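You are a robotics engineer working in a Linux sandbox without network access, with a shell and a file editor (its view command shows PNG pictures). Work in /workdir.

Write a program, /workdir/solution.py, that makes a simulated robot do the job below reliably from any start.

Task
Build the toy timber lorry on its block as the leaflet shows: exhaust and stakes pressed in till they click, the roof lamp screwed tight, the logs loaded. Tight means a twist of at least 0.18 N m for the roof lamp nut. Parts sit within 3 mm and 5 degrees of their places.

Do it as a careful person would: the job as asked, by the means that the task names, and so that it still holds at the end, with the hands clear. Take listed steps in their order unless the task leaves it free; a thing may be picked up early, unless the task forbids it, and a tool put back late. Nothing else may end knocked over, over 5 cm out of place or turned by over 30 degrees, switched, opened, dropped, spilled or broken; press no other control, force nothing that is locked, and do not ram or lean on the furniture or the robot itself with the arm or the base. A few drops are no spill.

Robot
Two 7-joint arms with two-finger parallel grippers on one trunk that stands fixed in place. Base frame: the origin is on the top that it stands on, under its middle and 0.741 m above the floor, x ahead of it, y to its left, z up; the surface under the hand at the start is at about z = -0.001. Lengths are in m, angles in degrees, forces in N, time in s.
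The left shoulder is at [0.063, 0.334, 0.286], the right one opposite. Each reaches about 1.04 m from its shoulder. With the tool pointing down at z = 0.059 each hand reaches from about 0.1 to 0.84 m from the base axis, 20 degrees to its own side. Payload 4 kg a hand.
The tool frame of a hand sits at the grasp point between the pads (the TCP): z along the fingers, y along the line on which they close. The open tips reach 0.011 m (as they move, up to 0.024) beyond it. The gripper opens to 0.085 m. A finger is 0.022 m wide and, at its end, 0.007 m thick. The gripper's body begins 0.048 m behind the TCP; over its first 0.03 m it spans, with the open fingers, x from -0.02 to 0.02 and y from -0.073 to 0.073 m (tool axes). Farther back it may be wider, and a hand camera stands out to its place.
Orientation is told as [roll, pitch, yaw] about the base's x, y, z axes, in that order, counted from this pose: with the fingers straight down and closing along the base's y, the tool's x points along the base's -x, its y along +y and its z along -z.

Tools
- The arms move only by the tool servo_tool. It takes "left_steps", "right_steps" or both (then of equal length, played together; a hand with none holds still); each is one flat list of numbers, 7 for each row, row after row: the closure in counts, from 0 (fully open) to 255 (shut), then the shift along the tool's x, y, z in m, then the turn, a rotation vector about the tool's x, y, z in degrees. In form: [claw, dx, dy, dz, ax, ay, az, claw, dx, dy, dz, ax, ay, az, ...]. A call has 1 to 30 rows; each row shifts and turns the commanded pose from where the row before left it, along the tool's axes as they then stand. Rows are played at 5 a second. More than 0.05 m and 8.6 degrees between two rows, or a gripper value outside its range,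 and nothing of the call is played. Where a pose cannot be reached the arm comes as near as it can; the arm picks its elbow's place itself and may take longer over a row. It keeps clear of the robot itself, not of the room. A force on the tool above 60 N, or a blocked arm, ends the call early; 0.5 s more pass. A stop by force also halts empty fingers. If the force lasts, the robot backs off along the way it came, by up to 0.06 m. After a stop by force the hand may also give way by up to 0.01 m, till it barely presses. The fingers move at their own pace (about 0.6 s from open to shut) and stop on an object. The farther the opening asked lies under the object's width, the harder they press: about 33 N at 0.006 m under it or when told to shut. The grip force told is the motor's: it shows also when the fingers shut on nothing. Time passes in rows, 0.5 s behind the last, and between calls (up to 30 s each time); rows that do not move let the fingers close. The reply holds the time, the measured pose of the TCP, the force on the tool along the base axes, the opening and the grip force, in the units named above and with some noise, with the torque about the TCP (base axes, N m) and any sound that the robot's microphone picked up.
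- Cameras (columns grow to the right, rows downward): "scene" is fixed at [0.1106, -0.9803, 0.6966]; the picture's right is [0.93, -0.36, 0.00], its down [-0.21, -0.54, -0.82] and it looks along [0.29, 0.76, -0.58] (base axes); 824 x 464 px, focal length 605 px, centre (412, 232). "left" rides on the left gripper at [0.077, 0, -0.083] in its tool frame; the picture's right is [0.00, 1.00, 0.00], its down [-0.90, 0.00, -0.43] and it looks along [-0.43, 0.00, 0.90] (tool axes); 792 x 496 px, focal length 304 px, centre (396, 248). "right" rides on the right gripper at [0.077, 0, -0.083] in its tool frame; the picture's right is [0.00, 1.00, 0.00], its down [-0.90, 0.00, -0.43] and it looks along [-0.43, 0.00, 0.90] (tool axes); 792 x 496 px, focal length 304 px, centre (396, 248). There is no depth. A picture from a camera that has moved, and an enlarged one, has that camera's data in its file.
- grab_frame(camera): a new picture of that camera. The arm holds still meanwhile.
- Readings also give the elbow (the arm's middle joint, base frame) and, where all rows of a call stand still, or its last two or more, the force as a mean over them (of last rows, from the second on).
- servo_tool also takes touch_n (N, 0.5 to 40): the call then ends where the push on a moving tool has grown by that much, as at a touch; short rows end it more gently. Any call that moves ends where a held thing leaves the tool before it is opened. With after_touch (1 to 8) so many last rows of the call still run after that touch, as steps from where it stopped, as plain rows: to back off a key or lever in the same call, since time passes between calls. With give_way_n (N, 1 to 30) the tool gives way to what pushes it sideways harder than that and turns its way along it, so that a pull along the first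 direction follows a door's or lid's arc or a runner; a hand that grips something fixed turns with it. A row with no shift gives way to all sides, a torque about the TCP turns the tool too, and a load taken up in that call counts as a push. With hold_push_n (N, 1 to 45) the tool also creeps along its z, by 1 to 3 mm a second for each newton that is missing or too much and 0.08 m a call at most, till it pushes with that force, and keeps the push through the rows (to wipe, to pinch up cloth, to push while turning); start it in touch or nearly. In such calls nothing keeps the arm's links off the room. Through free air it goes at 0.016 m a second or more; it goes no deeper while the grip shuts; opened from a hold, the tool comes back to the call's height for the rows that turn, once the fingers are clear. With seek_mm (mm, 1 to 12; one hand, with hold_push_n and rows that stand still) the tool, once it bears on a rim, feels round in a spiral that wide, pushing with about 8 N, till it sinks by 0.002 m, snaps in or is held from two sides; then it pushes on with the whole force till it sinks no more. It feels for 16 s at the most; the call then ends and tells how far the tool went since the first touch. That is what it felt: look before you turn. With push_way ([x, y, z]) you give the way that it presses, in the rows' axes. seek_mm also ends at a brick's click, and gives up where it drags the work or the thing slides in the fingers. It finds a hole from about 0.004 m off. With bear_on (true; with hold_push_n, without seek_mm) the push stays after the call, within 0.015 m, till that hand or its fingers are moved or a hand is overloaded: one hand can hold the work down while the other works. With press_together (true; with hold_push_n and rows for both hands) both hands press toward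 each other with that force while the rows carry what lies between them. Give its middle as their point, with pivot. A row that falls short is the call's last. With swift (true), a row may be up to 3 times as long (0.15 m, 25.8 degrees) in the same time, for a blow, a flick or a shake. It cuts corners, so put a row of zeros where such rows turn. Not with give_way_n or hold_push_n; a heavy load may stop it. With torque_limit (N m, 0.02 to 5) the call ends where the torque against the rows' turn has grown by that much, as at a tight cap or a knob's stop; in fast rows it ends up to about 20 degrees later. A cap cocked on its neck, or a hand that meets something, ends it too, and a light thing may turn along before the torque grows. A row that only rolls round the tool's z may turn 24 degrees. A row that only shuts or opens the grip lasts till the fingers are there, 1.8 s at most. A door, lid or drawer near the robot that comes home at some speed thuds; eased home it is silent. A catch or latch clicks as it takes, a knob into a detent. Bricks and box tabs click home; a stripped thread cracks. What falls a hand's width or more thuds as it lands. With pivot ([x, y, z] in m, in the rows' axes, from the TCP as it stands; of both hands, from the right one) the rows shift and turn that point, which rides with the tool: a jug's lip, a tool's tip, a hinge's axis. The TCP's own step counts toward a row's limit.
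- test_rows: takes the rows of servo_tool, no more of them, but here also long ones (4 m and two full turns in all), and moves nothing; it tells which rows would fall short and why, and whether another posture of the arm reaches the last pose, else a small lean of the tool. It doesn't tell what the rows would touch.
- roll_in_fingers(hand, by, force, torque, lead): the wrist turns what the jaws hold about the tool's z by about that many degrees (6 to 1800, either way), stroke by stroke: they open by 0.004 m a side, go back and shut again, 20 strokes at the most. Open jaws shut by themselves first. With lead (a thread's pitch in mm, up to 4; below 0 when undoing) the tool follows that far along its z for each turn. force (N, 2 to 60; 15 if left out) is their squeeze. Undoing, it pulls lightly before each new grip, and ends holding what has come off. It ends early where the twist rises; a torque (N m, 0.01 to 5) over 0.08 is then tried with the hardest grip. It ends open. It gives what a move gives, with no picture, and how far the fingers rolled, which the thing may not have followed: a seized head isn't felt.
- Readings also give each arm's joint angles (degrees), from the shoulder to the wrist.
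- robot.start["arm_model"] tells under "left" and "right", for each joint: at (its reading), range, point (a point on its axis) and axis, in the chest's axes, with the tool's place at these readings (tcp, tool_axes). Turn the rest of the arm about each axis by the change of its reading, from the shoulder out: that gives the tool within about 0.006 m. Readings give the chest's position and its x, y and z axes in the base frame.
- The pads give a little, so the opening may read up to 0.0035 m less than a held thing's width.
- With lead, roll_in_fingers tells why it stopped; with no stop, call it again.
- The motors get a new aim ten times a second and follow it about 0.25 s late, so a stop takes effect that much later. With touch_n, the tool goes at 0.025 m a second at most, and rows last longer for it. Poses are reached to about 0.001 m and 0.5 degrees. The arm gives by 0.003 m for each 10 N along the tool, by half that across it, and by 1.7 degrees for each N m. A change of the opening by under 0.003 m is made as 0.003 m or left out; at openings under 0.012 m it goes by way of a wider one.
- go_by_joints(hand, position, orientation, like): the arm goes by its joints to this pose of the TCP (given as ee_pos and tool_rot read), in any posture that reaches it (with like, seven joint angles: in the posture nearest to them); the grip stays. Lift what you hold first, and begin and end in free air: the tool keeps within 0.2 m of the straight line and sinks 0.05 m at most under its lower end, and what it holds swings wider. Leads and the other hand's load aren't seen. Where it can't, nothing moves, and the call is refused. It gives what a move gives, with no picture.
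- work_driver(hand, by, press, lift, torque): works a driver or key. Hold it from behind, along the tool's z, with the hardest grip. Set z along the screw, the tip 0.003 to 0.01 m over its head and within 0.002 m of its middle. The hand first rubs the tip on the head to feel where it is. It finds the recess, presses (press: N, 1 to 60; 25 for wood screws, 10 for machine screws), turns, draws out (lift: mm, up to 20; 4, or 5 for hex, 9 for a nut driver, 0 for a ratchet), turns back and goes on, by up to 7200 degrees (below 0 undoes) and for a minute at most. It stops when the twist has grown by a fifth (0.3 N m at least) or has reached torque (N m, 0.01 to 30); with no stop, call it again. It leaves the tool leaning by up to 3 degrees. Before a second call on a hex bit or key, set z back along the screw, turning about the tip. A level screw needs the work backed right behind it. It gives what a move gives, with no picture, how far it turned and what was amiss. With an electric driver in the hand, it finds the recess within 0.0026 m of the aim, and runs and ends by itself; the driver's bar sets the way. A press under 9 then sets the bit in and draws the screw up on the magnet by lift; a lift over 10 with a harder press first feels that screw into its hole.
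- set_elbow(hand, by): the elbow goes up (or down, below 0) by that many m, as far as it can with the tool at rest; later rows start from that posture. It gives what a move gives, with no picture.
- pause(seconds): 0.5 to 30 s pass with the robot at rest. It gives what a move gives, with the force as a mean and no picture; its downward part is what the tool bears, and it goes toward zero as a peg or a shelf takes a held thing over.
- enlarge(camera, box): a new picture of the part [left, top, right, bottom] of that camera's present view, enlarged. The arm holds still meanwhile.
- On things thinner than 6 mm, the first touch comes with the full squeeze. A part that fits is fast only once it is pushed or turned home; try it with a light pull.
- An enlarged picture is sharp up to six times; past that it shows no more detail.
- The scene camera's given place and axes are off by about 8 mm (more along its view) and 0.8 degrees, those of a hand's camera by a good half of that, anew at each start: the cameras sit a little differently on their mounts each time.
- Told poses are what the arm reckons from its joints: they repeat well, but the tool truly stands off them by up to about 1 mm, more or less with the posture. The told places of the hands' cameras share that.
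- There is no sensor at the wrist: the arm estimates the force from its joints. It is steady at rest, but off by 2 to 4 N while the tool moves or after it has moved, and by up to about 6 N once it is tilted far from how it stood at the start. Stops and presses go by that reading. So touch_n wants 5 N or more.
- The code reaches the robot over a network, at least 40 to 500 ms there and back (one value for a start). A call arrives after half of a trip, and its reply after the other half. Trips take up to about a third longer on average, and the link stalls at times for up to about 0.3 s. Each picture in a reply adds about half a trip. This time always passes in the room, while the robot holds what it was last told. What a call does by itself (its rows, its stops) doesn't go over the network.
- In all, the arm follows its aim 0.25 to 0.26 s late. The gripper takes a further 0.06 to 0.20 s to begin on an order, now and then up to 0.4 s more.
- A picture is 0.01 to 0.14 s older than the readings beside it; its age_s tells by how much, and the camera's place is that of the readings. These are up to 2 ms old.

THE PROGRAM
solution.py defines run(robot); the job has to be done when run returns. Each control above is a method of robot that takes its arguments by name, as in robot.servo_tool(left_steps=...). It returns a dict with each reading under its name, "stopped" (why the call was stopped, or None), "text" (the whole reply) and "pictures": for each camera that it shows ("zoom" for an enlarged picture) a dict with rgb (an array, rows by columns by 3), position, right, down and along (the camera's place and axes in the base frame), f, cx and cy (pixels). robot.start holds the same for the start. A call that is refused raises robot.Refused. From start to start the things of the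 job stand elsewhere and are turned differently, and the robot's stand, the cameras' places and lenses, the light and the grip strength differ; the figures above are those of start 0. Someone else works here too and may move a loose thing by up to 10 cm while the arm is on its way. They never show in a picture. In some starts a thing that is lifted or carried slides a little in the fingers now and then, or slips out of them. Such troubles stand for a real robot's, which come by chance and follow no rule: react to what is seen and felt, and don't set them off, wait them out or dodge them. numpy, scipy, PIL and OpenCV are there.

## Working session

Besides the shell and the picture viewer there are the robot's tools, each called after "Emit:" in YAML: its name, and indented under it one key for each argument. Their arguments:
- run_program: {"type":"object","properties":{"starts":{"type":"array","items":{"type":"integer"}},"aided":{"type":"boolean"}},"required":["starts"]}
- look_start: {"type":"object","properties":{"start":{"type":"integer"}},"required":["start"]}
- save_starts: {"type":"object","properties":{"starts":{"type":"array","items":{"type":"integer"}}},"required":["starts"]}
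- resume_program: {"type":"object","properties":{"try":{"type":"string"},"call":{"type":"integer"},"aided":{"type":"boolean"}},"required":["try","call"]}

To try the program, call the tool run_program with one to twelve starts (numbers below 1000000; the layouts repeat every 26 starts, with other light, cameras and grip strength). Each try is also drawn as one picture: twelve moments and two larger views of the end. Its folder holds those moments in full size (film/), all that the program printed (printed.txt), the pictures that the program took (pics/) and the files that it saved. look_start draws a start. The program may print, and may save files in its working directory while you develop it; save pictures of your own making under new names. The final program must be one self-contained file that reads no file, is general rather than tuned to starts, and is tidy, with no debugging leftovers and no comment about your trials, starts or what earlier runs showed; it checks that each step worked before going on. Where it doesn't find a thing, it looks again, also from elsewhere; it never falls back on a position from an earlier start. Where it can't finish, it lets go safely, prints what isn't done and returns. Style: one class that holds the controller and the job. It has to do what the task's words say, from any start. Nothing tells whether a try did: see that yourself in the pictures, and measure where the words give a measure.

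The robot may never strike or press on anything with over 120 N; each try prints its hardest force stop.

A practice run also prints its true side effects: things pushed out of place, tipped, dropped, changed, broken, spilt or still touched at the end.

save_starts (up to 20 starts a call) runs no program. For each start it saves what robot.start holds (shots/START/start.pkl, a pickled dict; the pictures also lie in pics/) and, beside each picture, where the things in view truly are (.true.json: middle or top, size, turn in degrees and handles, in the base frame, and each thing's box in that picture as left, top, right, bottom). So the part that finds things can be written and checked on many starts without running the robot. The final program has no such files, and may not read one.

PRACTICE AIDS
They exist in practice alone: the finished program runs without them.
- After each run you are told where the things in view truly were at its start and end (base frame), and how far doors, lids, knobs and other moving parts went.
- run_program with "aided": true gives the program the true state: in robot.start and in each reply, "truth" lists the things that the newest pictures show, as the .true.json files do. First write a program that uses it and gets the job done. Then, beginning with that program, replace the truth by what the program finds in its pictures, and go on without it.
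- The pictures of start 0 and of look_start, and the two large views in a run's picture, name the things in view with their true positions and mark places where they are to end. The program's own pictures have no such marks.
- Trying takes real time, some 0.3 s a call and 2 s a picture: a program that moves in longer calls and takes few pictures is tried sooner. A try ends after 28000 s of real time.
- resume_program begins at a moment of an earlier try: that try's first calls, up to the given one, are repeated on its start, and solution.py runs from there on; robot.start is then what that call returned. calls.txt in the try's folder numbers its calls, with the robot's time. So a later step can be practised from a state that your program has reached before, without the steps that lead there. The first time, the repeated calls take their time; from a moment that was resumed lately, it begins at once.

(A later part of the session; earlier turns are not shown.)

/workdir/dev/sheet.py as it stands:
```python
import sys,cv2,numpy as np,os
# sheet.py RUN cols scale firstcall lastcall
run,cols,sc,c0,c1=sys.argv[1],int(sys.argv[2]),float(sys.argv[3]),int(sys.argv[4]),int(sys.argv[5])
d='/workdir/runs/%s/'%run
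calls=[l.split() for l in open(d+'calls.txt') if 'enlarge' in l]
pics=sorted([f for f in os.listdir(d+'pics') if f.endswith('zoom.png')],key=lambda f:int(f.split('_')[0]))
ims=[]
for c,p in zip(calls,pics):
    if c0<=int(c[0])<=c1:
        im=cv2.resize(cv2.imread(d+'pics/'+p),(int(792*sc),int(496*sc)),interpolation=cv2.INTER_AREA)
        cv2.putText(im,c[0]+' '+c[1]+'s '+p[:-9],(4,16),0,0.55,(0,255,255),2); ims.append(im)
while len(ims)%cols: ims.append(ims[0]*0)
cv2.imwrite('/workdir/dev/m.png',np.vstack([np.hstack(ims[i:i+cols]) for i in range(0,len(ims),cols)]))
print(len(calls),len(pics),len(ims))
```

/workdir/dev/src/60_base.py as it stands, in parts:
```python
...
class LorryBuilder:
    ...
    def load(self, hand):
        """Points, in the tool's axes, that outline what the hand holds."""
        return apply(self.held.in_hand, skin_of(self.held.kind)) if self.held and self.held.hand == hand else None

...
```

Emit:
run_program:
  starts: [124,125,126,127,128,129,130,131,132,133,134,135]

```text
start 124: the program ran to its end; ended at 1683 s after 741 calls; force stops 0; side effects: none; picture: runs/044_start124/film.png
truly, at the start (base frame, m): building block middle [0.357, 0.161, 0.025], turned -100.0 degrees; lorry underframe middle [0.48, 0.151, 0.055], turned -96.0 degrees; lorry wheel set middle [0.161, 0.24, 0.019], turned 4.0 degrees; lorry wheel set middle [0.433, 0.585, 0.024], turned -52.0 degrees; lorry wheel set middle [0.619, 0.443, 0.019], turned -5.0 degrees; lorry deck middle [0.251, 0.181, 0.016], turned -100.0 degrees; lorry bonnet middle [0.432, 0.425, 0.02], turned -13.0 degrees; lorry cab middle [0.229, 0.469, 0.023], turned -4.0 degrees; toy log middle [0.246, -0.186, 0.014], turned 164.0 degrees; toy log middle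 [0.152, -0.013, 0.011], turned 2.0 degrees; toy log middle [0.491, -0.157, 0.012], turned -1.0 degrees; roof lamp nut middle [0.191, 0.369, 0.008], turned -38.0 degrees; yellow log stake middle [0.244, -0.006, 0.033], turned -100.0 degrees; yellow log stake middle [0.236, -0.049, 0.033], turned -100.0 degrees; yellow log stake middle [0.228, -0.093, 0.033], turned -100.0 degrees; yellow log stake middle [0.22, -0.136, 0.033], turned -100.0 degrees
truly, at the end (base frame, m): building block middle [0.357, 0.161, 0.025], turned -100.0 degrees; lorry underframe middle [0.356, 0.161, 0.085], turned -101.0 degrees; lorry wheel set middle [0.369, 0.231, 0.051], turned 79.0 degrees; lorry wheel set middle [0.342, 0.08, 0.051], turned 79.0 degrees; lorry wheel set middle [0.351, 0.131, 0.051], turned -101.0 degrees; lorry deck middle [0.356, 0.161, 0.068], turned -101.0 degrees; lorry bonnet middle [0.375, 0.255, 0.084], turned -101.0 degrees; lorry cab middle [0.365, 0.205, 0.097], turned -101.0 degrees; toy log middle [0.346, 0.104, 0.092], turned 79.0 degrees; toy log middle [0.354, 0.103, 0.078], turned -101.0 degrees; toy log middle [0.338, 0.105, 0.078], turned 79.0 degrees; roof lamp nut middle [0.366, 0.21, 0.136], turned -16.0 degrees; yellow log stake middle [0.375, 0.137, 0.085], turned -123.0 degrees; yellow log stake middle [0.33, 0.145, 0.085], turned 178.0 degrees; yellow log stake middle [0.361, 0.064, 0.085], turned -74.0 degrees; yellow log stake middle [0.316, 0.072, 0.085], turned -54.0 degrees
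The lorry is built and loaded.

start 125: the program ran to its end; ended at 1356 s after 651 calls; force stops 0; side effects: none; picture: runs/044_start125/film.png
truly, at the start (base frame, m): building block middle [0.352, -0.133, 0.021], turned -78.0 degrees; lorry underframe middle [0.469, -0.108, 0.051], turned -78.0 degrees; lorry wheel set middle [0.235, 0.036, 0.025], turned -78.0 degrees; lorry wheel set middle [0.117, -0.012, 0.015], turned -99.0 degrees; lorry wheel set middle [0.34, 0.092, 0.025], turned 36.0 degrees; lorry deck middle [0.247, -0.154, 0.012], turned -78.0 degrees; lorry bonnet middle [0.273, 0.261, 0.016], turned 18.0 degrees; lorry cab middle [0.525, 0.206, 0.019], turned -21.0 degrees; toy log middle [0.422, -0.482, 0.01], turned -168.0 degrees; toy log middle [0.536, -0.295, 0.01], turned 86.0 degrees; toy log middle [0.277, -0.411, 0.01], turned 92.0 degrees; roof lamp nut middle [0.399, 0.247, 0.014], turned -49.0 degrees; yellow log stake middle [0.311, -0.33, 0.029], turned -78.0 degrees; yellow log stake middle [0.32, -0.373, 0.029], turned -78.0 degrees; yellow log stake middle [0.328, -0.416, 0.029], turned -78.0 degrees; yellow log stake middle [0.337, -0.459, 0.029], turned -78.0 degrees
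truly, at the end (base frame, m): building block middle [0.352, -0.133, 0.021], turned -78.0 degrees; lorry underframe middle [0.352, -0.133, 0.081], turned -78.0 degrees; lorry wheel set middle [0.337, -0.063, 0.047], turned -78.0 degrees; lorry wheel set middle [0.369, -0.213, 0.047], turned -77.0 degrees; lorry wheel set middle [0.359, -0.162, 0.047], turned -77.0 degrees; lorry deck middle [0.352, -0.133, 0.064], turned -78.0 degrees; lorry bonnet middle [0.332, -0.038, 0.08], turned -78.0 degrees; lorry cab middle [0.343, -0.088, 0.093], turned -78.0 degrees; toy log middle [0.364, -0.188, 0.088], turned 102.0 degrees; toy log middle [0.372, -0.186, 0.074], turned -78.0 degrees; toy log middle [0.355, -0.19, 0.074], turned 102.0 degrees; roof lamp nut middle [0.342, -0.084, 0.132], turned -35.0 degrees; yellow log stake middle [0.379, -0.147, 0.081], turned 15.0 degrees; yellow log stake middle [0.334, -0.157, 0.081], turned 82.0 degrees; yellow log stake middle [0.394, -0.22, 0.081], turned -138.0 degrees; yellow log stake middle [0.349, -0.229, 0.081], turned -64.0 degrees
The lorry is built and loaded.

start 126: the program ran to its end; ended at 1302 s after 648 calls; force stops 0; side effects: none; picture: runs/044_start126/film.png
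truly, at the start (base frame, m): building block middle [0.314, -0.008, 0.024], turned -84.0 degrees; lorry underframe middle [0.433, 0.005, 0.054], turned -84.0 degrees; lorry wheel set middle [0.09, 0.201, 0.017], turned 86.0 degrees; lorry wheel set middle [0.231, 0.337, 0.027], turned 172.0 degrees; lorry wheel set middle [0.327, 0.401, 0.027], turned 86.0 degrees; lorry deck middle [0.154, -0.012, 0.013], turned 109.0 degrees; lorry bonnet middle [0.468, 0.344, 0.015], turned -173.0 degrees; lorry cab middle [0.34, 0.21, 0.031], turned -116.0 degrees; toy log middle [0.497, -0.277, 0.012], turned -95.0 degrees; toy log middle [0.385, -0.335, 0.013], turned -60.0 degrees; toy log middle [0.418, -0.16, 0.012], turned -176.0 degrees; roof lamp nut middle [0.451, 0.195, 0.016], turned -8.0 degrees; yellow log stake middle [0.255, -0.2, 0.031], turned -84.0 degrees; yellow log stake middle [0.26, -0.244, 0.031], turned -84.0 degrees; yellow log stake middle [0.264, -0.288, 0.031], turned -84.0 degrees; yellow log stake middle [0.269, -0.332, 0.031], turned -84.0 degrees
truly, at the end (base frame, m): building block middle [0.314, -0.008, 0.024], turned -84.0 degrees; lorry underframe middle [0.314, -0.008, 0.084], turned -84.0 degrees; lorry wheel set middle [0.307, 0.064, 0.049], turned 96.0 degrees; lorry wheel set middle [0.318, -0.037, 0.049], turned -83.0 degrees; lorry wheel set middle [0.323, -0.089, 0.049], turned -84.0 degrees; lorry deck middle [0.314, -0.008, 0.067], turned -84.0 degrees; lorry bonnet middle [0.304, 0.088, 0.082], turned -84.0 degrees; lorry cab middle [0.31, 0.037, 0.095], turned -84.0 degrees; toy log middle [0.321, -0.064, 0.09], turned -84.0 degrees; toy log middle [0.312, -0.065, 0.076], turned -84.0 degrees; toy log middle [0.329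, -0.063, 0.076], turned -84.0 degrees; roof lamp nut middle [0.309, 0.042, 0.134], turned -20.0 degrees; yellow log stake middle [0.339, -0.025, 0.083], turned -12.0 degrees; yellow log stake middle [0.294, -0.03, 0.083], turned 99.0 degrees; yellow log stake middle [0.347, -0.099, 0.083], turned -54.0 degrees; yellow log stake middle [0.301, -0.103, 0.083], turned -37.0 degrees
The lorry is built and loaded.

start 127: the program ran to its end; ended at 1258 s after 629 calls; force stops 0; side effects: none; picture: runs/044_start127/film.png
truly, at the start (base frame, m): building block middle [0.323, 0.054, 0.024], turned -94.0 degrees; lorry underframe middle [0.439, 0.078, 0.054], turned 76.0 degrees; lorry wheel set middle [0.257, 0.248, 0.028], turned -94.0 degrees; lorry wheel set middle [0.405, 0.292, 0.028], turned 19.0 degrees; lorry wheel set middle [0.422, 0.436, 0.027], turned 34.0 degrees; lorry deck middle [0.216, 0.062, 0.015], turned -94.0 degrees; lorry bonnet middle [0.243, 0.498, 0.015], turned -82.0 degrees; lorry cab middle [0.164, 0.389, 0.027], turned 143.0 degrees; toy log middle [0.118, -0.037, 0.003], turned -103.0 degrees; toy log middle [0.428, -0.207, 0.013], turned -158.0 degrees; toy log middle [0.265, -0.308, 0.013], turned -18.0 degrees; roof lamp nut middle [0.584, 0.413, 0.007], turned 121.0 degrees; yellow log stake middle [0.229, -0.125, 0.032], turned -94.0 degrees; yellow log stake middle [0.225, -0.168, 0.032], turned -94.0 degrees; yellow log stake middle [0.222, -0.212, 0.032], turned -94.0 degrees; yellow log stake middle [0.219, -0.256, 0.032], turned -94.0 degrees
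truly, at the end (base frame, m): building block middle [0.323, 0.054, 0.024], turned -94.0 degrees; lorry underframe middle [0.323, 0.054, 0.084], turned -95.0 degrees; lorry wheel set middle [0.328, 0.125, 0.05], turned -94.0 degrees; lorry wheel set middle [0.32, 0.023, 0.05], turned 86.0 degrees; lorry wheel set middle [0.317, -0.028, 0.05], turned 86.0 degrees; lorry deck middle [0.322, 0.053, 0.067], turned -95.0 degrees; lorry bonnet middle [0.33, 0.149, 0.083], turned -94.0 degrees; lorry cab middle [0.326, 0.099, 0.096], turned -95.0 degrees; toy log middle [0.327, -0.004, 0.077], turned -95.0 degrees; toy log middle [0.309, -0.003, 0.077], turned -95.0 degrees; toy log middle [0.318, -0.003, 0.091], turned -95.0 degrees; roof lamp nut middle [0.327, 0.103, 0.135], turned 0.0 degrees; yellow log stake middle [0.344, 0.031, 0.084], turned -154.0 degrees; yellow log stake middle [0.298, 0.035, 0.084], turned -34.0 degrees; yellow log stake middle [0.338, -0.042, 0.084], turned -103.0 degrees; yellow log stake middle [0.292, -0.038, 0.084], turned -126.0 degrees
The lorry is built and loaded.

start 128: the program ran to its end; ended at 1336 s after 691 calls; force stops 0; side effects: none; picture: runs/044_start128/film.png
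truly, at the start (base frame, m): building block middle [0.332, 0.032, 0.022], turned -91.0 degrees; lorry underframe middle [0.444, 0.008, 0.052], turned -100.0 degrees; lorry wheel set middle [0.126, 0.032, 0.016], turned -79.0 degrees; lorry wheel set middle [0.179, 0.294, 0.021], turned -157.0 degrees; lorry wheel set middle [0.31, 0.44, 0.026], turned 87.0 degrees; lorry deck middle [0.225, 0.034, 0.013], turned -91.0 degrees; lorry bonnet middle [0.343, 0.249, 0.017], turned -124.0 degrees; lorry cab middle [0.111, 0.175, 0.02], turned -138.0 degrees; toy log middle [0.15, -0.123, 0.007], turned -162.0 degrees; toy log middle [0.186, -0.237, 0.011], turned -57.0 degrees; toy log middle [0.377, -0.342, 0.011], turned -84.0 degrees; roof lamp nut middle [0.509, 0.305, 0.015], turned -3.0 degrees; yellow log stake middle [0.249, -0.152, 0.03], turned -91.0 degrees; yellow log stake middle [0.249, -0.196, 0.03], turned -91.0 degrees; yellow log stake middle [0.248, -0.24, 0.03], turned -91.0 degrees; yellow log stake middle [0.248, -0.284, 0.03], turned -91.0 degrees
truly, at the end (base frame, m): building block middle [0.332, 0.032, 0.022], turned -91.0 degrees; lorry underframe middle [0.332, 0.032, 0.082], turned -91.0 degrees; lorry wheel set middle [0.334, 0.104, 0.048], turned 89.0 degrees; lorry wheel set middle [0.332, 0.002, 0.048], turned -91.0 degrees; lorry wheel set middle [0.331, -0.051, 0.048], turned 89.0 degrees; lorry deck middle [0.331, 0.031, 0.065], turned -91.0 degrees; lorry bonnet middle [0.333, 0.128, 0.081], turned -91.0 degrees; lorry cab middle [0.332, 0.077, 0.094], turned -92.0 degrees; toy log middle [0.339, -0.025, 0.075], turned 90.0 degrees; toy log middle [0.322, -0.025, 0.075], turned 89.0 degrees; toy log middle [0.331, -0.027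, 0.089], turned -91.0 degrees; roof lamp nut middle [0.333, 0.082, 0.133], turned -124.0 degrees; yellow log stake middle [0.354, 0.011, 0.082], turned 169.0 degrees; yellow log stake middle [0.308, 0.012, 0.082], turned 138.0 degrees; yellow log stake middle [0.353, -0.063, 0.082], turned 131.0 degrees; yellow log stake middle [0.307, -0.062, 0.082], turned 40.0 degrees
The lorry is built and loaded.

start 129: the program ran to its end; ended at 1724 s after 770 calls; force stops 0; side effects: none; picture: runs/044_start129/film.png
truly, at the start (base frame, m): building block middle [0.339, -0.033, 0.029], turned -102.0 degrees; lorry underframe middle [0.457, -0.057, 0.059], turned -102.0 degrees; lorry wheel set middle [0.175, 0.135, 0.023], turned 144.0 degrees; lorry wheel set middle [0.331, 0.331, 0.033], turned -13.0 degrees; lorry wheel set middle [0.191, 0.246, 0.023], turned 78.0 degrees; lorry deck middle [0.235, -0.012, 0.02], turned -102.0 degrees; lorry bonnet middle [0.608, 0.186, 0.014], turned -43.0 degrees; lorry cab middle [0.463, 0.171, 0.037], turned 16.0 degrees; toy log middle [0.323, -0.4, 0.018], turned 147.0 degrees; toy log middle [0.413, -0.24, 0.018], turned 124.0 degrees; toy log middle [0.119, -0.192, 0.008], turned 107.0 degrees; roof lamp nut middle [0.441, 0.374, 0.022], turned 17.0 degrees; yellow log stake middle [0.224, -0.198, 0.037], turned -102.0 degrees; yellow log stake middle [0.215, -0.241, 0.037], turned -102.0 degrees; yellow log stake middle [0.206, -0.284, 0.037], turned -102.0 degrees; exhaust stack middle [0.534, 0.234, 0.05], turned -102.0 degrees
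truly, at the end (base frame, m): building block middle [0.339, -0.033, 0.029], turned -102.0 degrees; lorry underframe middle [0.339, -0.033, 0.089], turned -101.0 degrees; lorry wheel set middle [0.353, 0.037, 0.055], turned -101.0 degrees; lorry wheel set middle [0.323, -0.114, 0.055], turned 78.0 degrees; lorry wheel set middle [0.333, -0.062, 0.055], turned 79.0 degrees; lorry deck middle [0.339, -0.033, 0.072], turned -101.0 degrees; lorry bonnet middle [0.358, 0.062, 0.088], turned -101.0 degrees; lorry cab middle [0.348, 0.011, 0.101], turned -101.0 degrees; toy log middle [0.328, -0.09, 0.096], turned -101.0 degrees; toy log middle [0.336, -0.092, 0.082], turned -101.0 degrees; toy log middle [0.319, -0.088, 0.082], turned -101.0 degrees; roof lamp nut middle [0.349, 0.016, 0.14], turned -24.0 degrees; yellow log stake middle [0.358, -0.057, 0.089], turned -128.0 degrees; yellow log stake middle [0.313, -0.048, 0.089], turned 85.0 degrees; yellow log stake middle [0.344, -0.13, 0.089], turned -65.0 degrees; yellow log stake middle [0.298, -0.121, 0.089], turned -152.0 degrees
The lorry is built and loaded.

start 130: the program ran to its end; ended at 1364 s after 641 calls; force stops 0; side effects: none; picture: runs/044_start130/film.png
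truly, at the start (base frame, m): building block middle [0.346, -0.104, 0.029], turned 91.0 degrees; lorry underframe middle [0.488, -0.075, 0.059], turned -82.0 degrees; lorry wheel set middle [0.607, 0.366, 0.022], turned 43.0 degrees; lorry wheel set middle [0.18, 0.099, 0.028], turned -56.0 degrees; lorry wheel set middle [0.403, 0.329, 0.028], turned -8.0 degrees; lorry deck middle [0.197, -0.305, 0.01], turned 88.0 degrees; lorry bonnet middle [0.142, 0.196, 0.013], turned -77.0 degrees; lorry cab middle [0.308, 0.321, 0.036], turned -63.0 degrees; toy log middle [0.398, -0.34, 0.017], turned -82.0 degrees; toy log middle [0.56, -0.275, 0.017], turned 78.0 degrees; toy log middle [0.407, -0.486, 0.017], turned -83.0 degrees; roof lamp nut middle [0.375, 0.144, 0.021], turned -66.0 degrees; yellow log stake middle [0.316, -0.286, 0.036], turned -82.0 degrees; yellow log stake middle [0.322, -0.329, 0.036], turned -82.0 degrees; yellow log stake middle [0.328, -0.373, 0.036], turned -82.0 degrees; yellow log stake middle [0.334, -0.416, 0.036], turned -82.0 degrees
truly, at the end (base frame, m): building block middle [0.346, -0.104, 0.029], turned 90.0 degrees; lorry underframe middle [0.346, -0.104, 0.089], turned 90.0 degrees; lorry wheel set middle [0.346, -0.022, 0.054], turned -90.0 degrees; lorry wheel set middle [0.346, -0.176, 0.054], turned -90.0 degrees; lorry wheel set middle [0.346, -0.074, 0.054], turned -90.0 degrees; lorry deck middle [0.346, -0.104, 0.072], turned 90.0 degrees; lorry bonnet middle [0.346, -0.2, 0.087], turned 90.0 degrees; lorry cab middle [0.346, -0.149, 0.1], turned 90.0 degrees; toy log middle [0.338, -0.048, 0.081], turned 90.0 degrees; toy log middle [0.355, -0.047, 0.081], turned -90.0 degrees; toy log middle [0.346, -0.047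, 0.095], turned 90.0 degrees; roof lamp nut middle [0.346, -0.154, 0.139], turned 126.0 degrees; yellow log stake middle [0.323, -0.084, 0.088], turned -53.0 degrees; yellow log stake middle [0.369, -0.084, 0.088], turned 81.0 degrees; yellow log stake middle [0.323, -0.01, 0.088], turned 31.0 degrees; yellow log stake middle [0.369, -0.01, 0.088], turned -90.0 degrees
The lorry is built and loaded.

start 131: the program ran to its end; ended at 1398 s after 621 calls; force stops 0; side effects: none; picture: runs/044_start131/film.png
truly, at the start (base frame, m): building block middle [0.375, -0.015, 0.022], turned 92.0 degrees; lorry underframe middle [0.507, 0.066, 0.052], turned -101.0 degrees; lorry wheel set middle [0.167, 0.107, 0.016], turned 38.0 degrees; lorry wheel set middle [0.185, 0.208, 0.016], turned -96.0 degrees; lorry wheel set middle [0.386, 0.308, 0.026], turned -6.0 degrees; lorry deck middle [0.256, 0.028, 0.013], turned -97.0 degrees; lorry bonnet middle [0.616, 0.347, 0.007], turned -111.0 degrees; lorry cab middle [0.358, 0.448, 0.028], turned 76.0 degrees; toy log middle [0.361, -0.369, 0.011], turned 33.0 degrees; toy log middle [0.157, -0.138, 0.001], turned 70.0 degrees; toy log middle [0.48, -0.309, 0.011], turned 113.0 degrees; roof lamp nut middle [0.478, 0.268, 0.015], turned -139.0 degrees; yellow log stake middle [0.262, -0.159, 0.03], turned -97.0 degrees; yellow log stake middle [0.257, -0.203, 0.03], turned -97.0 degrees; yellow log stake middle [0.252, -0.247, 0.03], turned -97.0 degrees; yellow log stake middle [0.247, -0.29, 0.03], turned -97.0 degrees
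truly, at the end (base frame, m): building block middle [0.375, -0.015, 0.022], turned 92.0 degrees; lorry underframe middle [0.375, -0.015, 0.082], turned 92.0 degrees; lorry wheel set middle [0.377, -0.088, 0.048], turned 91.0 degrees; lorry wheel set middle [0.374, 0.014, 0.048], turned -89.0 degrees; lorry wheel set middle [0.373, 0.067, 0.048], turned -89.0 degrees; lorry deck middle [0.375, -0.015, 0.065], turned 92.0 degrees; lorry bonnet middle [0.377, -0.112, 0.081], turned 91.0 degrees; lorry cab middle [0.376, -0.061, 0.094], turned 91.0 degrees; toy log middle [0.373, 0.041, 0.089], turned 91.0 degrees; toy log middle [0.365, 0.04, 0.075], turned 92.0 degrees; toy log middle [0.382, 0.043, 0.075], turned 91.0 degrees; roof lamp nut middle [0.377, -0.065, 0.133], turned -84.0 degrees; yellow log stake middle [0.352, 0.004, 0.082], turned -140.0 degrees; yellow log stake middle [0.398, 0.005, 0.082], turned -170.0 degrees; yellow log stake middle [0.35, 0.078, 0.082], turned -117.0 degrees; yellow log stake middle [0.396, 0.079, 0.082], turned -27.0 degrees
The lorry is built and loaded.

start 132: the program ran to its end; ended at 1277 s after 640 calls; force stops 0; side effects: none; picture: runs/044_start132/film.png
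truly, at the start (base frame, m): building block middle [0.329, -0.007, 0.023], turned -92.0 degrees; lorry underframe middle [0.434, -0.012, 0.053], turned 82.0 degrees; lorry wheel set middle [0.371, 0.177, 0.027], turned -50.0 degrees; lorry wheel set middle [0.412, 0.382, 0.027], turned -86.0 degrees; lorry wheel set middle [0.208, 0.341, 0.027], turned -174.0 degrees; lorry deck middle [0.222, -0.004, 0.014], turned -92.0 degrees; lorry bonnet middle [0.161, 0.169, 0.013], turned 12.0 degrees; lorry cab middle [0.476, 0.215, 0.031], turned -73.0 degrees; toy log middle [0.378, -0.381, 0.012], turned -33.0 degrees; toy log middle [0.122, -0.049, 0.002], turned 52.0 degrees; toy log middle [0.499, -0.291, 0.012], turned -130.0 degrees; roof lamp nut middle [0.267, 0.382, 0.016], turned -30.0 degrees; yellow log stake middle [0.244, -0.19, 0.031], turned -92.0 degrees; yellow log stake middle [0.243, -0.234, 0.031], turned -92.0 degrees; yellow log stake middle [0.242, -0.277, 0.031], turned -92.0 degrees; yellow log stake middle [0.24, -0.321, 0.031], turned -92.0 degrees
truly, at the end (base frame, m): building block middle [0.329, -0.007, 0.023], turned -92.0 degrees; lorry underframe middle [0.329, -0.007, 0.083], turned -92.0 degrees; lorry wheel set middle [0.331, 0.065, 0.049], turned -91.0 degrees; lorry wheel set middle [0.327, -0.09, 0.049], turned -91.0 degrees; lorry wheel set middle [0.328, -0.038, 0.049], turned -91.0 degrees; lorry deck middle [0.329, -0.008, 0.066], turned -92.0 degrees; lorry cab middle [0.331, 0.038, 0.095], turned -91.0 degrees; toy log middle [0.328, -0.066, 0.09], turned -91.0 degrees; toy log middle [0.337, -0.065, 0.076], turned -91.0 degrees; toy log middle [0.319, -0.065, 0.076], turned -91.0 degrees; roof lamp nut middle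 [0.331, 0.043, 0.134], turned 53.0 degrees; yellow log stake middle [0.352, -0.028, 0.083], turned 119.0 degrees; yellow log stake middle [0.306, -0.027, 0.083], turned 18.0 degrees; yellow log stake middle [0.35, -0.102, 0.083], turned -170.0 degrees; yellow log stake middle [0.304, -0.101, 0.083], turned 79.0 degrees; exhaust stack middle [0.348, 0.001, 0.096], turned -171.0 degrees
The lorry is built and loaded.

start 133: the program ran to its end; ended at 1310 s after 664 calls; force stops 0; side effects: none; picture: runs/044_start133/film.png
truly, at the start (base frame, m): building block middle [0.355, 0.157, 0.024], turned -101.0 degrees; lorry underframe middle [0.473, 0.135, 0.054], turned -101.0 degrees; lorry wheel set middle [0.402, 0.336, 0.027], turned 97.0 degrees; lorry wheel set middle [0.443, 0.447, 0.027], turned 178.0 degrees; lorry wheel set middle [0.624, 0.415, 0.017], turned -37.0 degrees; lorry deck middle [0.25, 0.178, 0.015], turned -101.0 degrees; lorry bonnet middle [0.23, 0.413, 0.014], turned -2.0 degrees; lorry cab middle [0.537, 0.507, 0.031], turned -28.0 degrees; toy log middle [0.466, -0.105, 0.012], turned 78.0 degrees; toy log middle [0.348, -0.036, 0.012], turned -119.0 degrees; toy log middle [0.159, -0.16, 0.012], turned -72.0 degrees; roof lamp nut middle [0.321, 0.478, 0.016], turned -135.0 degrees; yellow log stake middle [0.241, -0.009, 0.031], turned -101.0 degrees; yellow log stake middle [0.233, -0.052, 0.031], turned -101.0 degrees; yellow log stake middle [0.225, -0.096, 0.031], turned -101.0 degrees; yellow log stake middle [0.217, -0.139, 0.031], turned -101.0 degrees
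truly, at the end (base frame, m): building block middle [0.355, 0.157, 0.024], turned -101.0 degrees; lorry underframe middle [0.355, 0.157, 0.084], turned -101.0 degrees; lorry wheel set middle [0.369, 0.228, 0.049], turned 79.0 degrees; lorry wheel set middle [0.349, 0.128, 0.049], turned 80.0 degrees; lorry wheel set middle [0.34, 0.076, 0.049], turned 79.0 degrees; lorry deck middle [0.355, 0.157, 0.067], turned -101.0 degrees; lorry bonnet middle [0.373, 0.252, 0.082], turned -101.0 degrees; lorry cab middle [0.363, 0.202, 0.095], turned -101.0 degrees; toy log middle [0.336, 0.104, 0.076], turned 80.0 degrees; toy log middle [0.353, 0.1, 0.077], turned 79.0 degrees; toy log middle [0.345, 0.101, 0.09], turned 79.0 degrees; roof lamp nut middle [0.364, 0.206, 0.134], turned -108.0 degrees; yellow log stake middle [0.374, 0.133, 0.083], turned -81.0 degrees; yellow log stake middle [0.329, 0.142, 0.083], turned -169.0 degrees; yellow log stake middle [0.36, 0.061, 0.083], turned 70.0 degrees; yellow log stake middle [0.315, 0.069, 0.083], turned -82.0 degrees
The lorry is built and loaded.

start 134: the program ran to its end; ended at 1496 s after 792 calls; force stops 0; side effects: none; picture: runs/044_start134/film.png
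truly, at the start (base frame, m): building block middle [0.351, -0.181, 0.024], turned -75.0 degrees; lorry underframe middle [0.467, -0.151, 0.054], turned -75.0 degrees; lorry wheel set middle [0.15, -0.094, 0.023], turned -80.0 degrees; lorry wheel set middle [0.164, 0.043, 0.023], turned -73.0 degrees; lorry wheel set middle [0.261, 0.233, 0.023], turned 81.0 degrees; lorry deck middle [0.193, -0.281, 0.013], turned -100.0 degrees; lorry bonnet middle [0.38, 0.196, 0.019], turned -139.0 degrees; lorry cab middle [0.125, 0.212, 0.028], turned -79.0 degrees; toy log middle [0.368, -0.588, 0.013], turned -111.0 degrees; toy log middle [0.242, -0.481, 0.003], turned 90.0 degrees; toy log middle [0.475, -0.51, 0.013], turned -13.0 degrees; roof lamp nut middle [0.424, 0.031, 0.017], turned -162.0 degrees; yellow log stake middle [0.321, -0.381, 0.032], turned -75.0 degrees; yellow log stake middle [0.332, -0.423, 0.032], turned -75.0 degrees; yellow log stake middle [0.343, -0.466, 0.032], turned -75.0 degrees; yellow log stake middle [0.355, -0.508, 0.032], turned -75.0 degrees
truly, at the end (base frame, m): building block middle [0.351, -0.181, 0.024], turned -75.0 degrees; lorry underframe middle [0.351, -0.182, 0.084], turned -75.0 degrees; lorry wheel set middle [0.334, -0.111, 0.05], turned -76.0 degrees; lorry wheel set middle [0.359, -0.21, 0.05], turned -76.0 degrees; lorry wheel set middle [0.372, -0.261, 0.05], turned 104.0 degrees; lorry deck middle [0.351, -0.181, 0.067], turned -75.0 degrees; lorry bonnet middle [0.327, -0.088, 0.083], turned -75.0 degrees; lorry cab middle [0.34, -0.137, 0.096], turned -75.0 degrees; toy log middle [0.357, -0.238, 0.077], turned 105.0 degrees; toy log middle [0.375, -0.235, 0.077], turned 105.0 degrees; toy log middle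 [0.366, -0.236, 0.091], turned -75.0 degrees; roof lamp nut middle [0.339, -0.133, 0.135], turned 28.0 degrees; yellow log stake middle [0.379, -0.195, 0.084], turned -106.0 degrees; yellow log stake middle [0.334, -0.206, 0.084], turned -4.0 degrees; yellow log stake middle [0.397, -0.266, 0.084], turned -106.0 degrees; yellow log stake middle [0.353, -0.278, 0.084], turned -138.0 degrees
The lorry is built and loaded.

start 135: the program ran to its end; ended at 1439 s after 669 calls; force stops 0; side effects: none; picture: runs/044_start135/film.png
truly, at the start (base frame, m): building block middle [0.313, 0.008, 0.029], turned -90.0 degrees; lorry underframe middle [0.454, 0.102, 0.059], turned 102.0 degrees; lorry wheel set middle [0.064, 0.228, 0.023], turned 144.0 degrees; lorry wheel set middle [0.35, 0.196, 0.033], turned 153.0 degrees; lorry wheel set middle [0.2, 0.435, 0.028], turned 154.0 degrees; lorry deck middle [0.146, -0.12, 0.017], turned 91.0 degrees; lorry bonnet middle [0.352, 0.394, 0.024], turned 124.0 degrees; lorry cab middle [0.599, 0.278, 0.027], turned 151.0 degrees; toy log middle [0.167, -0.371, 0.018], turned 91.0 degrees; toy log middle [0.346, -0.37, 0.018], turned 57.0 degrees; toy log middle [0.467, -0.22, 0.018], turned 74.0 degrees; roof lamp nut middle [0.285, 0.44, 0.017], turned 23.0 degrees; yellow log stake middle [0.232, -0.177, 0.037], turned -90.0 degrees; yellow log stake middle [0.232, -0.221, 0.037], turned -90.0 degrees; exhaust stack middle [0.45, 0.308, 0.05], turned -90.0 degrees; timber lorry leaflet middle [0.627, -0.021, 0.132], turned -88.0 degrees
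truly, at the end (base frame, m): building block middle [0.313, 0.008, 0.029], turned -90.0 degrees; lorry underframe middle [0.313, 0.008, 0.089], turned -90.0 degrees; lorry wheel set middle [0.312, -0.022, 0.054], turned 90.0 degrees; lorry wheel set middle [0.313, 0.081, 0.054], turned 90.0 degrees; lorry wheel set middle [0.314, -0.073, 0.054], turned -90.0 degrees; lorry deck middle [0.312, 0.008, 0.072], turned -90.0 degrees; lorry bonnet middle [0.312, 0.105, 0.088], turned -89.0 degrees; lorry cab middle [0.313, 0.054, 0.101], turned -91.0 degrees; toy log middle [0.312, -0.047, 0.096], turned -90.0 degrees; toy log middle [0.304, -0.049, 0.082], turned -90.0 degrees; toy log middle [0.32, -0.048, 0.082], turned -90.0 degrees; roof lamp nut middle [0.313, 0.058, 0.14], turned -95.0 degrees; yellow log stake middle [0.335, -0.012, 0.089], turned -147.0 degrees; yellow log stake middle [0.289, -0.012, 0.089], turned -40.0 degrees; yellow log stake middle [0.336, -0.086, 0.089], turned -13.0 degrees; yellow log stake middle [0.29, -0.086, 0.089], turned 23.0 degrees
The lorry is built and loaded.
```

```bash
cd /workdir && ls runs/044_start132 runs/044_start132/film; tail -5 runs/044_start132/calls.txt; grep -c -i "snap\|click" runs/044_start1*/calls.txt; cat > dev/end044.py <<'E'
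import numpy as np
# block(x,y,z,yaw); underframe; 3 wheels; deck; bonnet; cab; 3 logs; nut; 4 stakes  (mm)
D={124:"357 161 25 -100.5|356 161 85|369 231 51|342 80 51|351 131 51|356 161 68|375 255 84|365 205 97|346 104 92|354 103 78|338 105 78|366 210 136|375 137 85|330 145 85|361 64 85|316 72 85",
125:"352 -133 21 -78|352 -133 81|337 -63 47|369 -213 47|359 -162 47|352 -133 64|332 -38 80|343 -88 93|364 -188 88|372 -186 74|355 -190 74|342 -84 132|379 -147 81|334 -157 81|394 -220 81|349 -229 81",
126:"314 -8 24 -84|314 -8 84|307 64 49|318 -37 49|323 -89 49|314 -8 67|304 88 82|310 37 95|321 -64 90|312 -65 76|329 -63 76|309 42 134|339 -25 83|294 -30 83|347 -99 83|301 -103 83",
127:"323 54 24 -94.4|323 54 84|328 125 50|320 23 50|317 -28 50|322 53 67|330 149 83|326 99 96|327 -4 77|309 -3 77|318 -3 91|327 103 135|344 31 84|298 35 84|338 -42 84|292 -38 84",
128:"332 32 22 -91|332 32 82|334 104 48|332 2 48|331 -51 48|331 31 65|333 128 81|332 77 94|339 -25 75|322 -25 75|331 -27 89|333 82 133|354 11 82|308 12 82|353 -63 82|307 -62 82",
129:"339 -33 29 -101.6|339 -33 89|353 37 55|323 -114 55|333 -62 55|339 -33 72|358 62 88|348 11 101|328 -90 96|336 -92 82|319 -88 82|349 16 140|358 -57 89|313 -48 89|344 -130 89|298 -121 89",
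130:"346 -104 29 90|346 -104 89|346 -22 54|346 -176 54|346 -74 54|346 -104 72|346 -200 87|346 -149 100|338 -48 81|355 -47 81|346 -47 95|346 -154 139|323 -84 88|369 -84 88|323 -10 88|369 -10 88",
131:"375 -15 22 91.6|375 -15 82|377 -88 48|374 14 48|373 67 48|375 -15 65|377 -112 81|376 -61 94|373 41 89|365 40 75|382 43 75|377 -65 133|352 4 82|398 5 82|350 78 82|396 79 82",
132:"329 -7 23 -92|329 -7 83|331 65 49|327 -90 49|328 -38 49|329 -8 66|nan nan nan|331 38 95|328 -66 90|337 -65 76|319 -65 76|331 43 134|352 -28 83|306 -27 83|350 -102 83|304 -101 83",
133:"355 157 24 -101|355 157 84|369 228 49|349 128 49|340 76 49|355 157 67|373 252 82|363 202 95|336 104 76|353 100 77|345 101 90|364 206 134|374 133 83|329 142 83|360 61 83|315 69 83",
134:"351 -181 24 -75|351 -182 84|334 -111 50|359 -210 50|372 -261 50|351 -181 67|327 -88 83|340 -137 96|357 -238 77|375 -235 77|366 -236 91|339 -133 135|379 -195 84|334 -206 84|397 -266 84|353 -278 84",
135:"313 8 29 -90|313 8 89|312 -22 54|313 81 54|314 -73 54|312 8 72|312 105 88|313 54 101|312 -47 96|304 -49 82|320 -48 82|313 58 140|335 -12 89|289 -12 89|336 -86 89|290 -86 89"}
K=['frame']+['wheel']*3+['deck','bonnet','cab']+['log']*3+['nut']+['stake']*4
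P={'frame':[(0,0,60)],'wheel':[(x,0,25.5) for x in(72,-30,-82)],'deck':[(0,0,43)],'bonnet':[(96.5,0,58.5)],'cab':[(45.5,0,71.5)],'log':[(-57,-8,52.7),(-57,8,52.7),(-57,0,66.7)],'nut':[(50,0,110.5)],'stake':[(x,y,59.5) for x in(-20,-94) for y in(-23,23)]}
for s,t in D.items():
    r=[np.array(x.split(),float) for x in t.split('|')];a=np.radians(r[0][3]+180);R=np.array([[np.cos(a),np.sin(a),0],[-np.sin(a),np.cos(a),0],[0,0,1]])
    e=[min(np.linalg.norm(R@(p-r[0][:3])-q) for q in P[k]) for k,p in zip(K,r[1:])];i=np.nanargmax(e);print(s,'worst',K[i],'%.1f mm'%e[i])
E
python dev/end044.py
```

```text
runs/044_start132:
calls.txt
film
film.png
pics
printed.txt
solution.py

runs/044_start132/film:
00_0s.png
01_41s.png
02_67s.png
03_144s.png
04_210s.png
05_293s.png
06_370s.png
07_512s.png
08_733s.png
09_1009s.png
10_1119s.png
11_1277s.png
636 1267.0 s servo_tool
637 1268.2 s pause
638 1268.3 s enlarge
639 1274.0 s servo_tool
640 1277.0 s go_by_joints
runs/044_start124/calls.txt:0
runs/044_start125/calls.txt:0
runs/044_start126/calls.txt:0
runs/044_start127/calls.txt:0
runs/044_start128/calls.txt:0
runs/044_start129/calls.txt:0
runs/044_start130/calls.txt:0
runs/044_start131/calls.txt:0
runs/044_start132/calls.txt:0
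runs/044_start133/calls.txt:0
runs/044_start134/calls.txt:0
runs/044_start135/calls.txt:0
124 worst log 1.6 mm
125 worst log 1.2 mm
126 worst log 1.5 mm
127 worst log 1.9 mm
128 worst log 2.0 mm
129 worst log 1.7 mm
130 worst log 1.2 mm
131 worst log 1.8 mm
132 worst log 2.3 mm
133 worst log 1.6 mm
134 worst log 1.9 mm
135 worst log 2.3 mm
```

View /workdir/runs/044_start132/film.png

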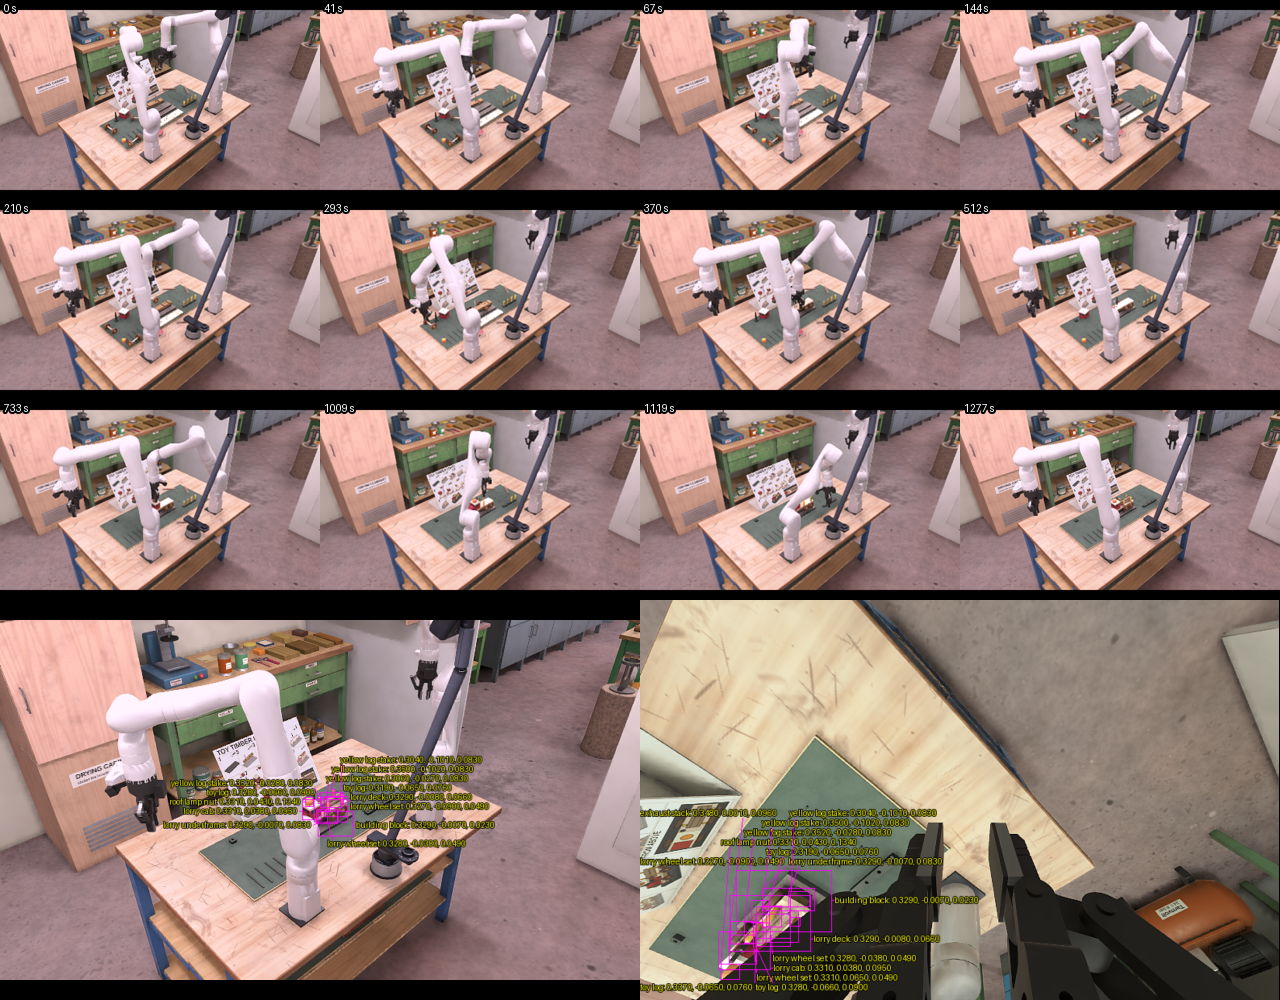

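```bash
cd /workdir && ls runs/044_start124/pics | head -8; ls runs/044_start124/pics | wc -l; f=$(ls runs/044_start124/pics/*zoom.json | sed -n 30p); cat $f; echo; cat > dev/t58.py <<'E'
import glob,json,os,numpy as np
for d in sorted(glob.glob('/workdir/runs/044_start*')):
    calls=[l.split() for l in open(d+'/calls.txt') if 'enlarge' in l]
    pics=sorted(glob.glob(d+'/pics/*zoom.png'),key=lambda f:int(os.path.basename(f).split('_')[0]))
    J=[json.load(open(p[:-4]+'.json')) for p in pics]
    key=[k for k in J[0] if k in('f','focal','focal_px','fx')]
    if not key: print(J[0]);break
    F=np.array([j[key[0]] for j in J]);wide=[c[0] for c,f in zip(calls,F) if abs(f/F[2]-1)<0.04]
    print(d[-3:],len(calls),len(pics),'wide views at calls',' '.join(wide))
E
python dev/t58.py
```

```text
000_left.json
000_left.png
000_right.json
000_right.png
000_scene.json
000_scene.png
007_zoom.json
007_zoom.png
216
{"position": [0.3642, -0.0012, 0.1959], "right": [-0.9831, 0.182, -0.0156], "down": [0.1574, 0.8875, 0.4331], "along": [0.0927, 0.4233, -0.9012], "f": 640.9, "cx": 171.8, "cy": 160.2, "age_s": 0.045}
124 105 105 wide views at calls 15 18 21 26 33 38 193 203 207 390 497 532 667 675 679 710 715
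125 89 89 wide views at calls 16 22 25 28 32 37 41 104 456 495 537 555 559 590 617 624 628
126 92 92 wide views at calls 19 24 27 30 33 40 44 426 462 533 554 558 590 594 621 625
127 93 93 wide views at calls 17 24 27 30 33 39 43 47 126 274 355 404 568 599
128 94 94 wide views at calls 18 24 27 30 33 38 42 124 156 258 596 632 664 690
129 105 105 wide views at calls 17 22 25 28 31 36 46 49 59 67 76 84 93 109 235 441 518 564 654 672 676 705 709 740 744
130 90 90 wide views at calls 18 25 28 31 34 40 47 130 161 330 539 572 576 603 609 613
131 93 93 wide views at calls 19 25 28 31 34 39 44 47 54 525 529 562 584 589 594
132 95 95 wide views at calls 16 23 26 29 32 37 41 157 268 370 547 581 611
133 95 95 wide views at calls 16 19 22 27 34 39 325 393 571 604 608 635 639
134 108 108 wide views at calls 15 18 21 27 33 36 41 527 698 710 713 725 729 762
135 97 97 wide views at calls 17 22 25 28 31 36 40 194 390 425 576 609 613 645
```

```bash
cd /workdir && cat > dev/t59.py <<'E'
# full-width (search/survey) views only
import glob,json,os,numpy as np
for d in sorted(glob.glob('/workdir/runs/044_start*')):
    calls=[l.split() for l in open(d+'/calls.txt') if 'enlarge' in l]
    pics=sorted(glob.glob(d+'/pics/*zoom.png'),key=lambda f:int(os.path.basename(f).split('_')[0]))
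    J=[json.load(open(p[:-4]+'.json')) for p in pics]
    print(d[-3:],' '.join(c[0] for c,j in zip(calls,J) if all(abs(j[k]-J[2][k])<0.5 for k in('f','cx','cy'))), '| rolls',sum('roll_in' in l for l in open(d+'/calls.txt')))
E
python dev/t59.py; python dev/sheet.py 044_start124 11 0.22 0 999
```

```text
124 15 18 21 26 33 38 193 | rolls 5
125 16 22 25 28 32 37 | rolls 5
126 19 24 27 30 33 40 | rolls 5
127 17 24 27 30 33 39 | rolls 5
128 18 24 27 30 33 38 258 | rolls 5
129 17 22 25 28 31 36 46 49 59 67 76 84 93 | rolls 5
130 18 25 28 31 34 40 | rolls 5
131 19 25 28 31 34 39 44 47 | rolls 5
132 16 23 26 29 32 37 | rolls 5
133 16 19 22 27 34 39 | rolls 5
134 15 18 21 27 33 36 713 | rolls 5
135 17 22 25 28 31 36 | rolls 5
105 105 110
```

View /workdir/dev/m.png

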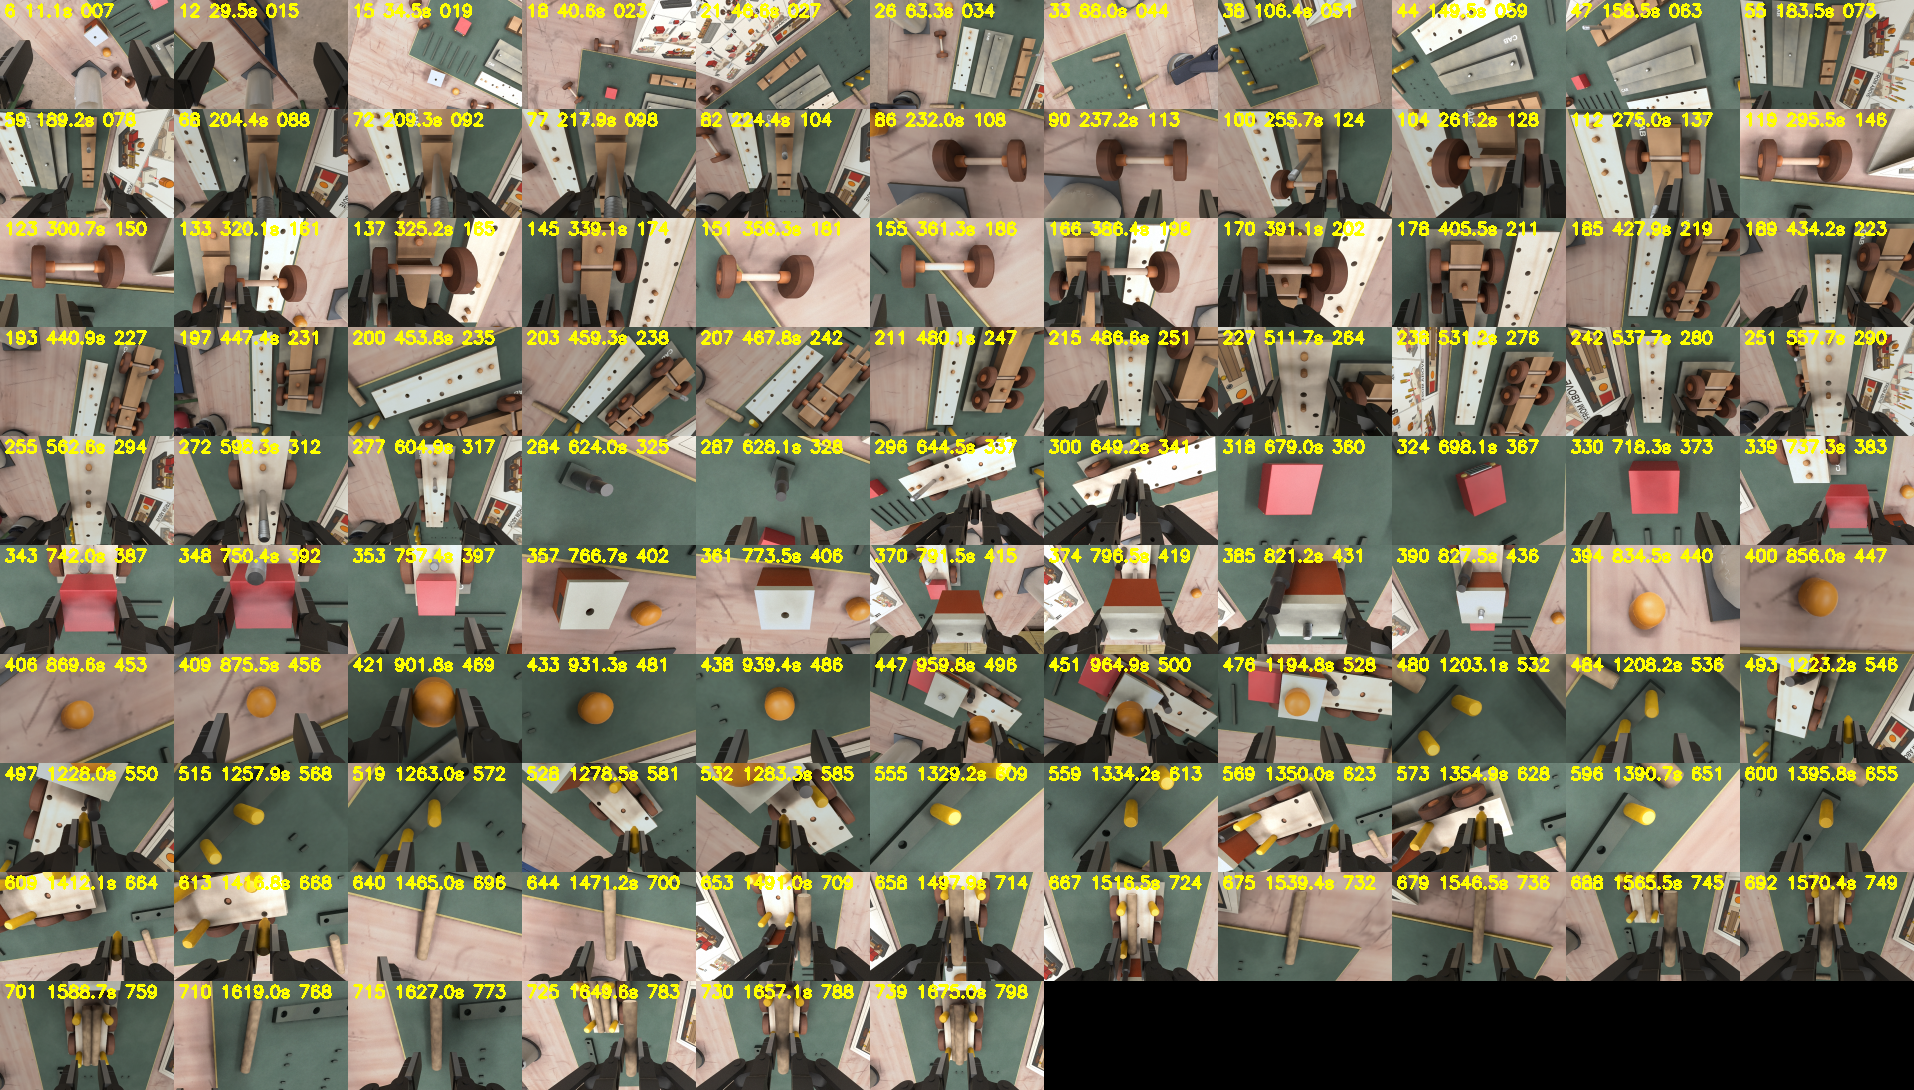

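```bash
cd /workdir && python dev/sheet.py 044_start128 8 0.29 225 310 && cp dev/m.png dev/a.png && python dev/sheet.py 044_start134 8 0.29 640 792 && python - <<'E'
import cv2,numpy as np,glob,os
cv2.imwrite('/workdir/dev/m.png',np.vstack([cv2.imread('/workdir/dev/a.png'),cv2.imread('/workdir/dev/m.png')]))
ims=[]
for d in sorted(glob.glob('/workdir/runs/044_start*')):
    L=[l.split() for l in open(d+'/calls.txt')];calls=[int(l[0]) for l in L if 'enlarge' in l];last=max(int(l[0]) for l in L if 'roll_in_fingers' in l)
    pics=sorted(glob.glob(d+'/pics/*zoom.png'),key=lambda f:int(os.path.basename(f).split('_')[0]))
    i=next(k for k,c in enumerate(calls) if c>last)
    for k in (i-2,i):
        im=cv2.resize(cv2.imread(pics[k]),(317,198),interpolation=cv2.INTER_AREA);cv2.putText(im,d[-3:],(4,16),0,0.55,(0,255,255),2);ims.append(im)
cv2.imwrite('/workdir/dev/m2.png',np.vstack([np.hstack(ims[i:i+6]) for i in range(0,24,6)]))
E
```

```text
94 94 16
108 108 32
```

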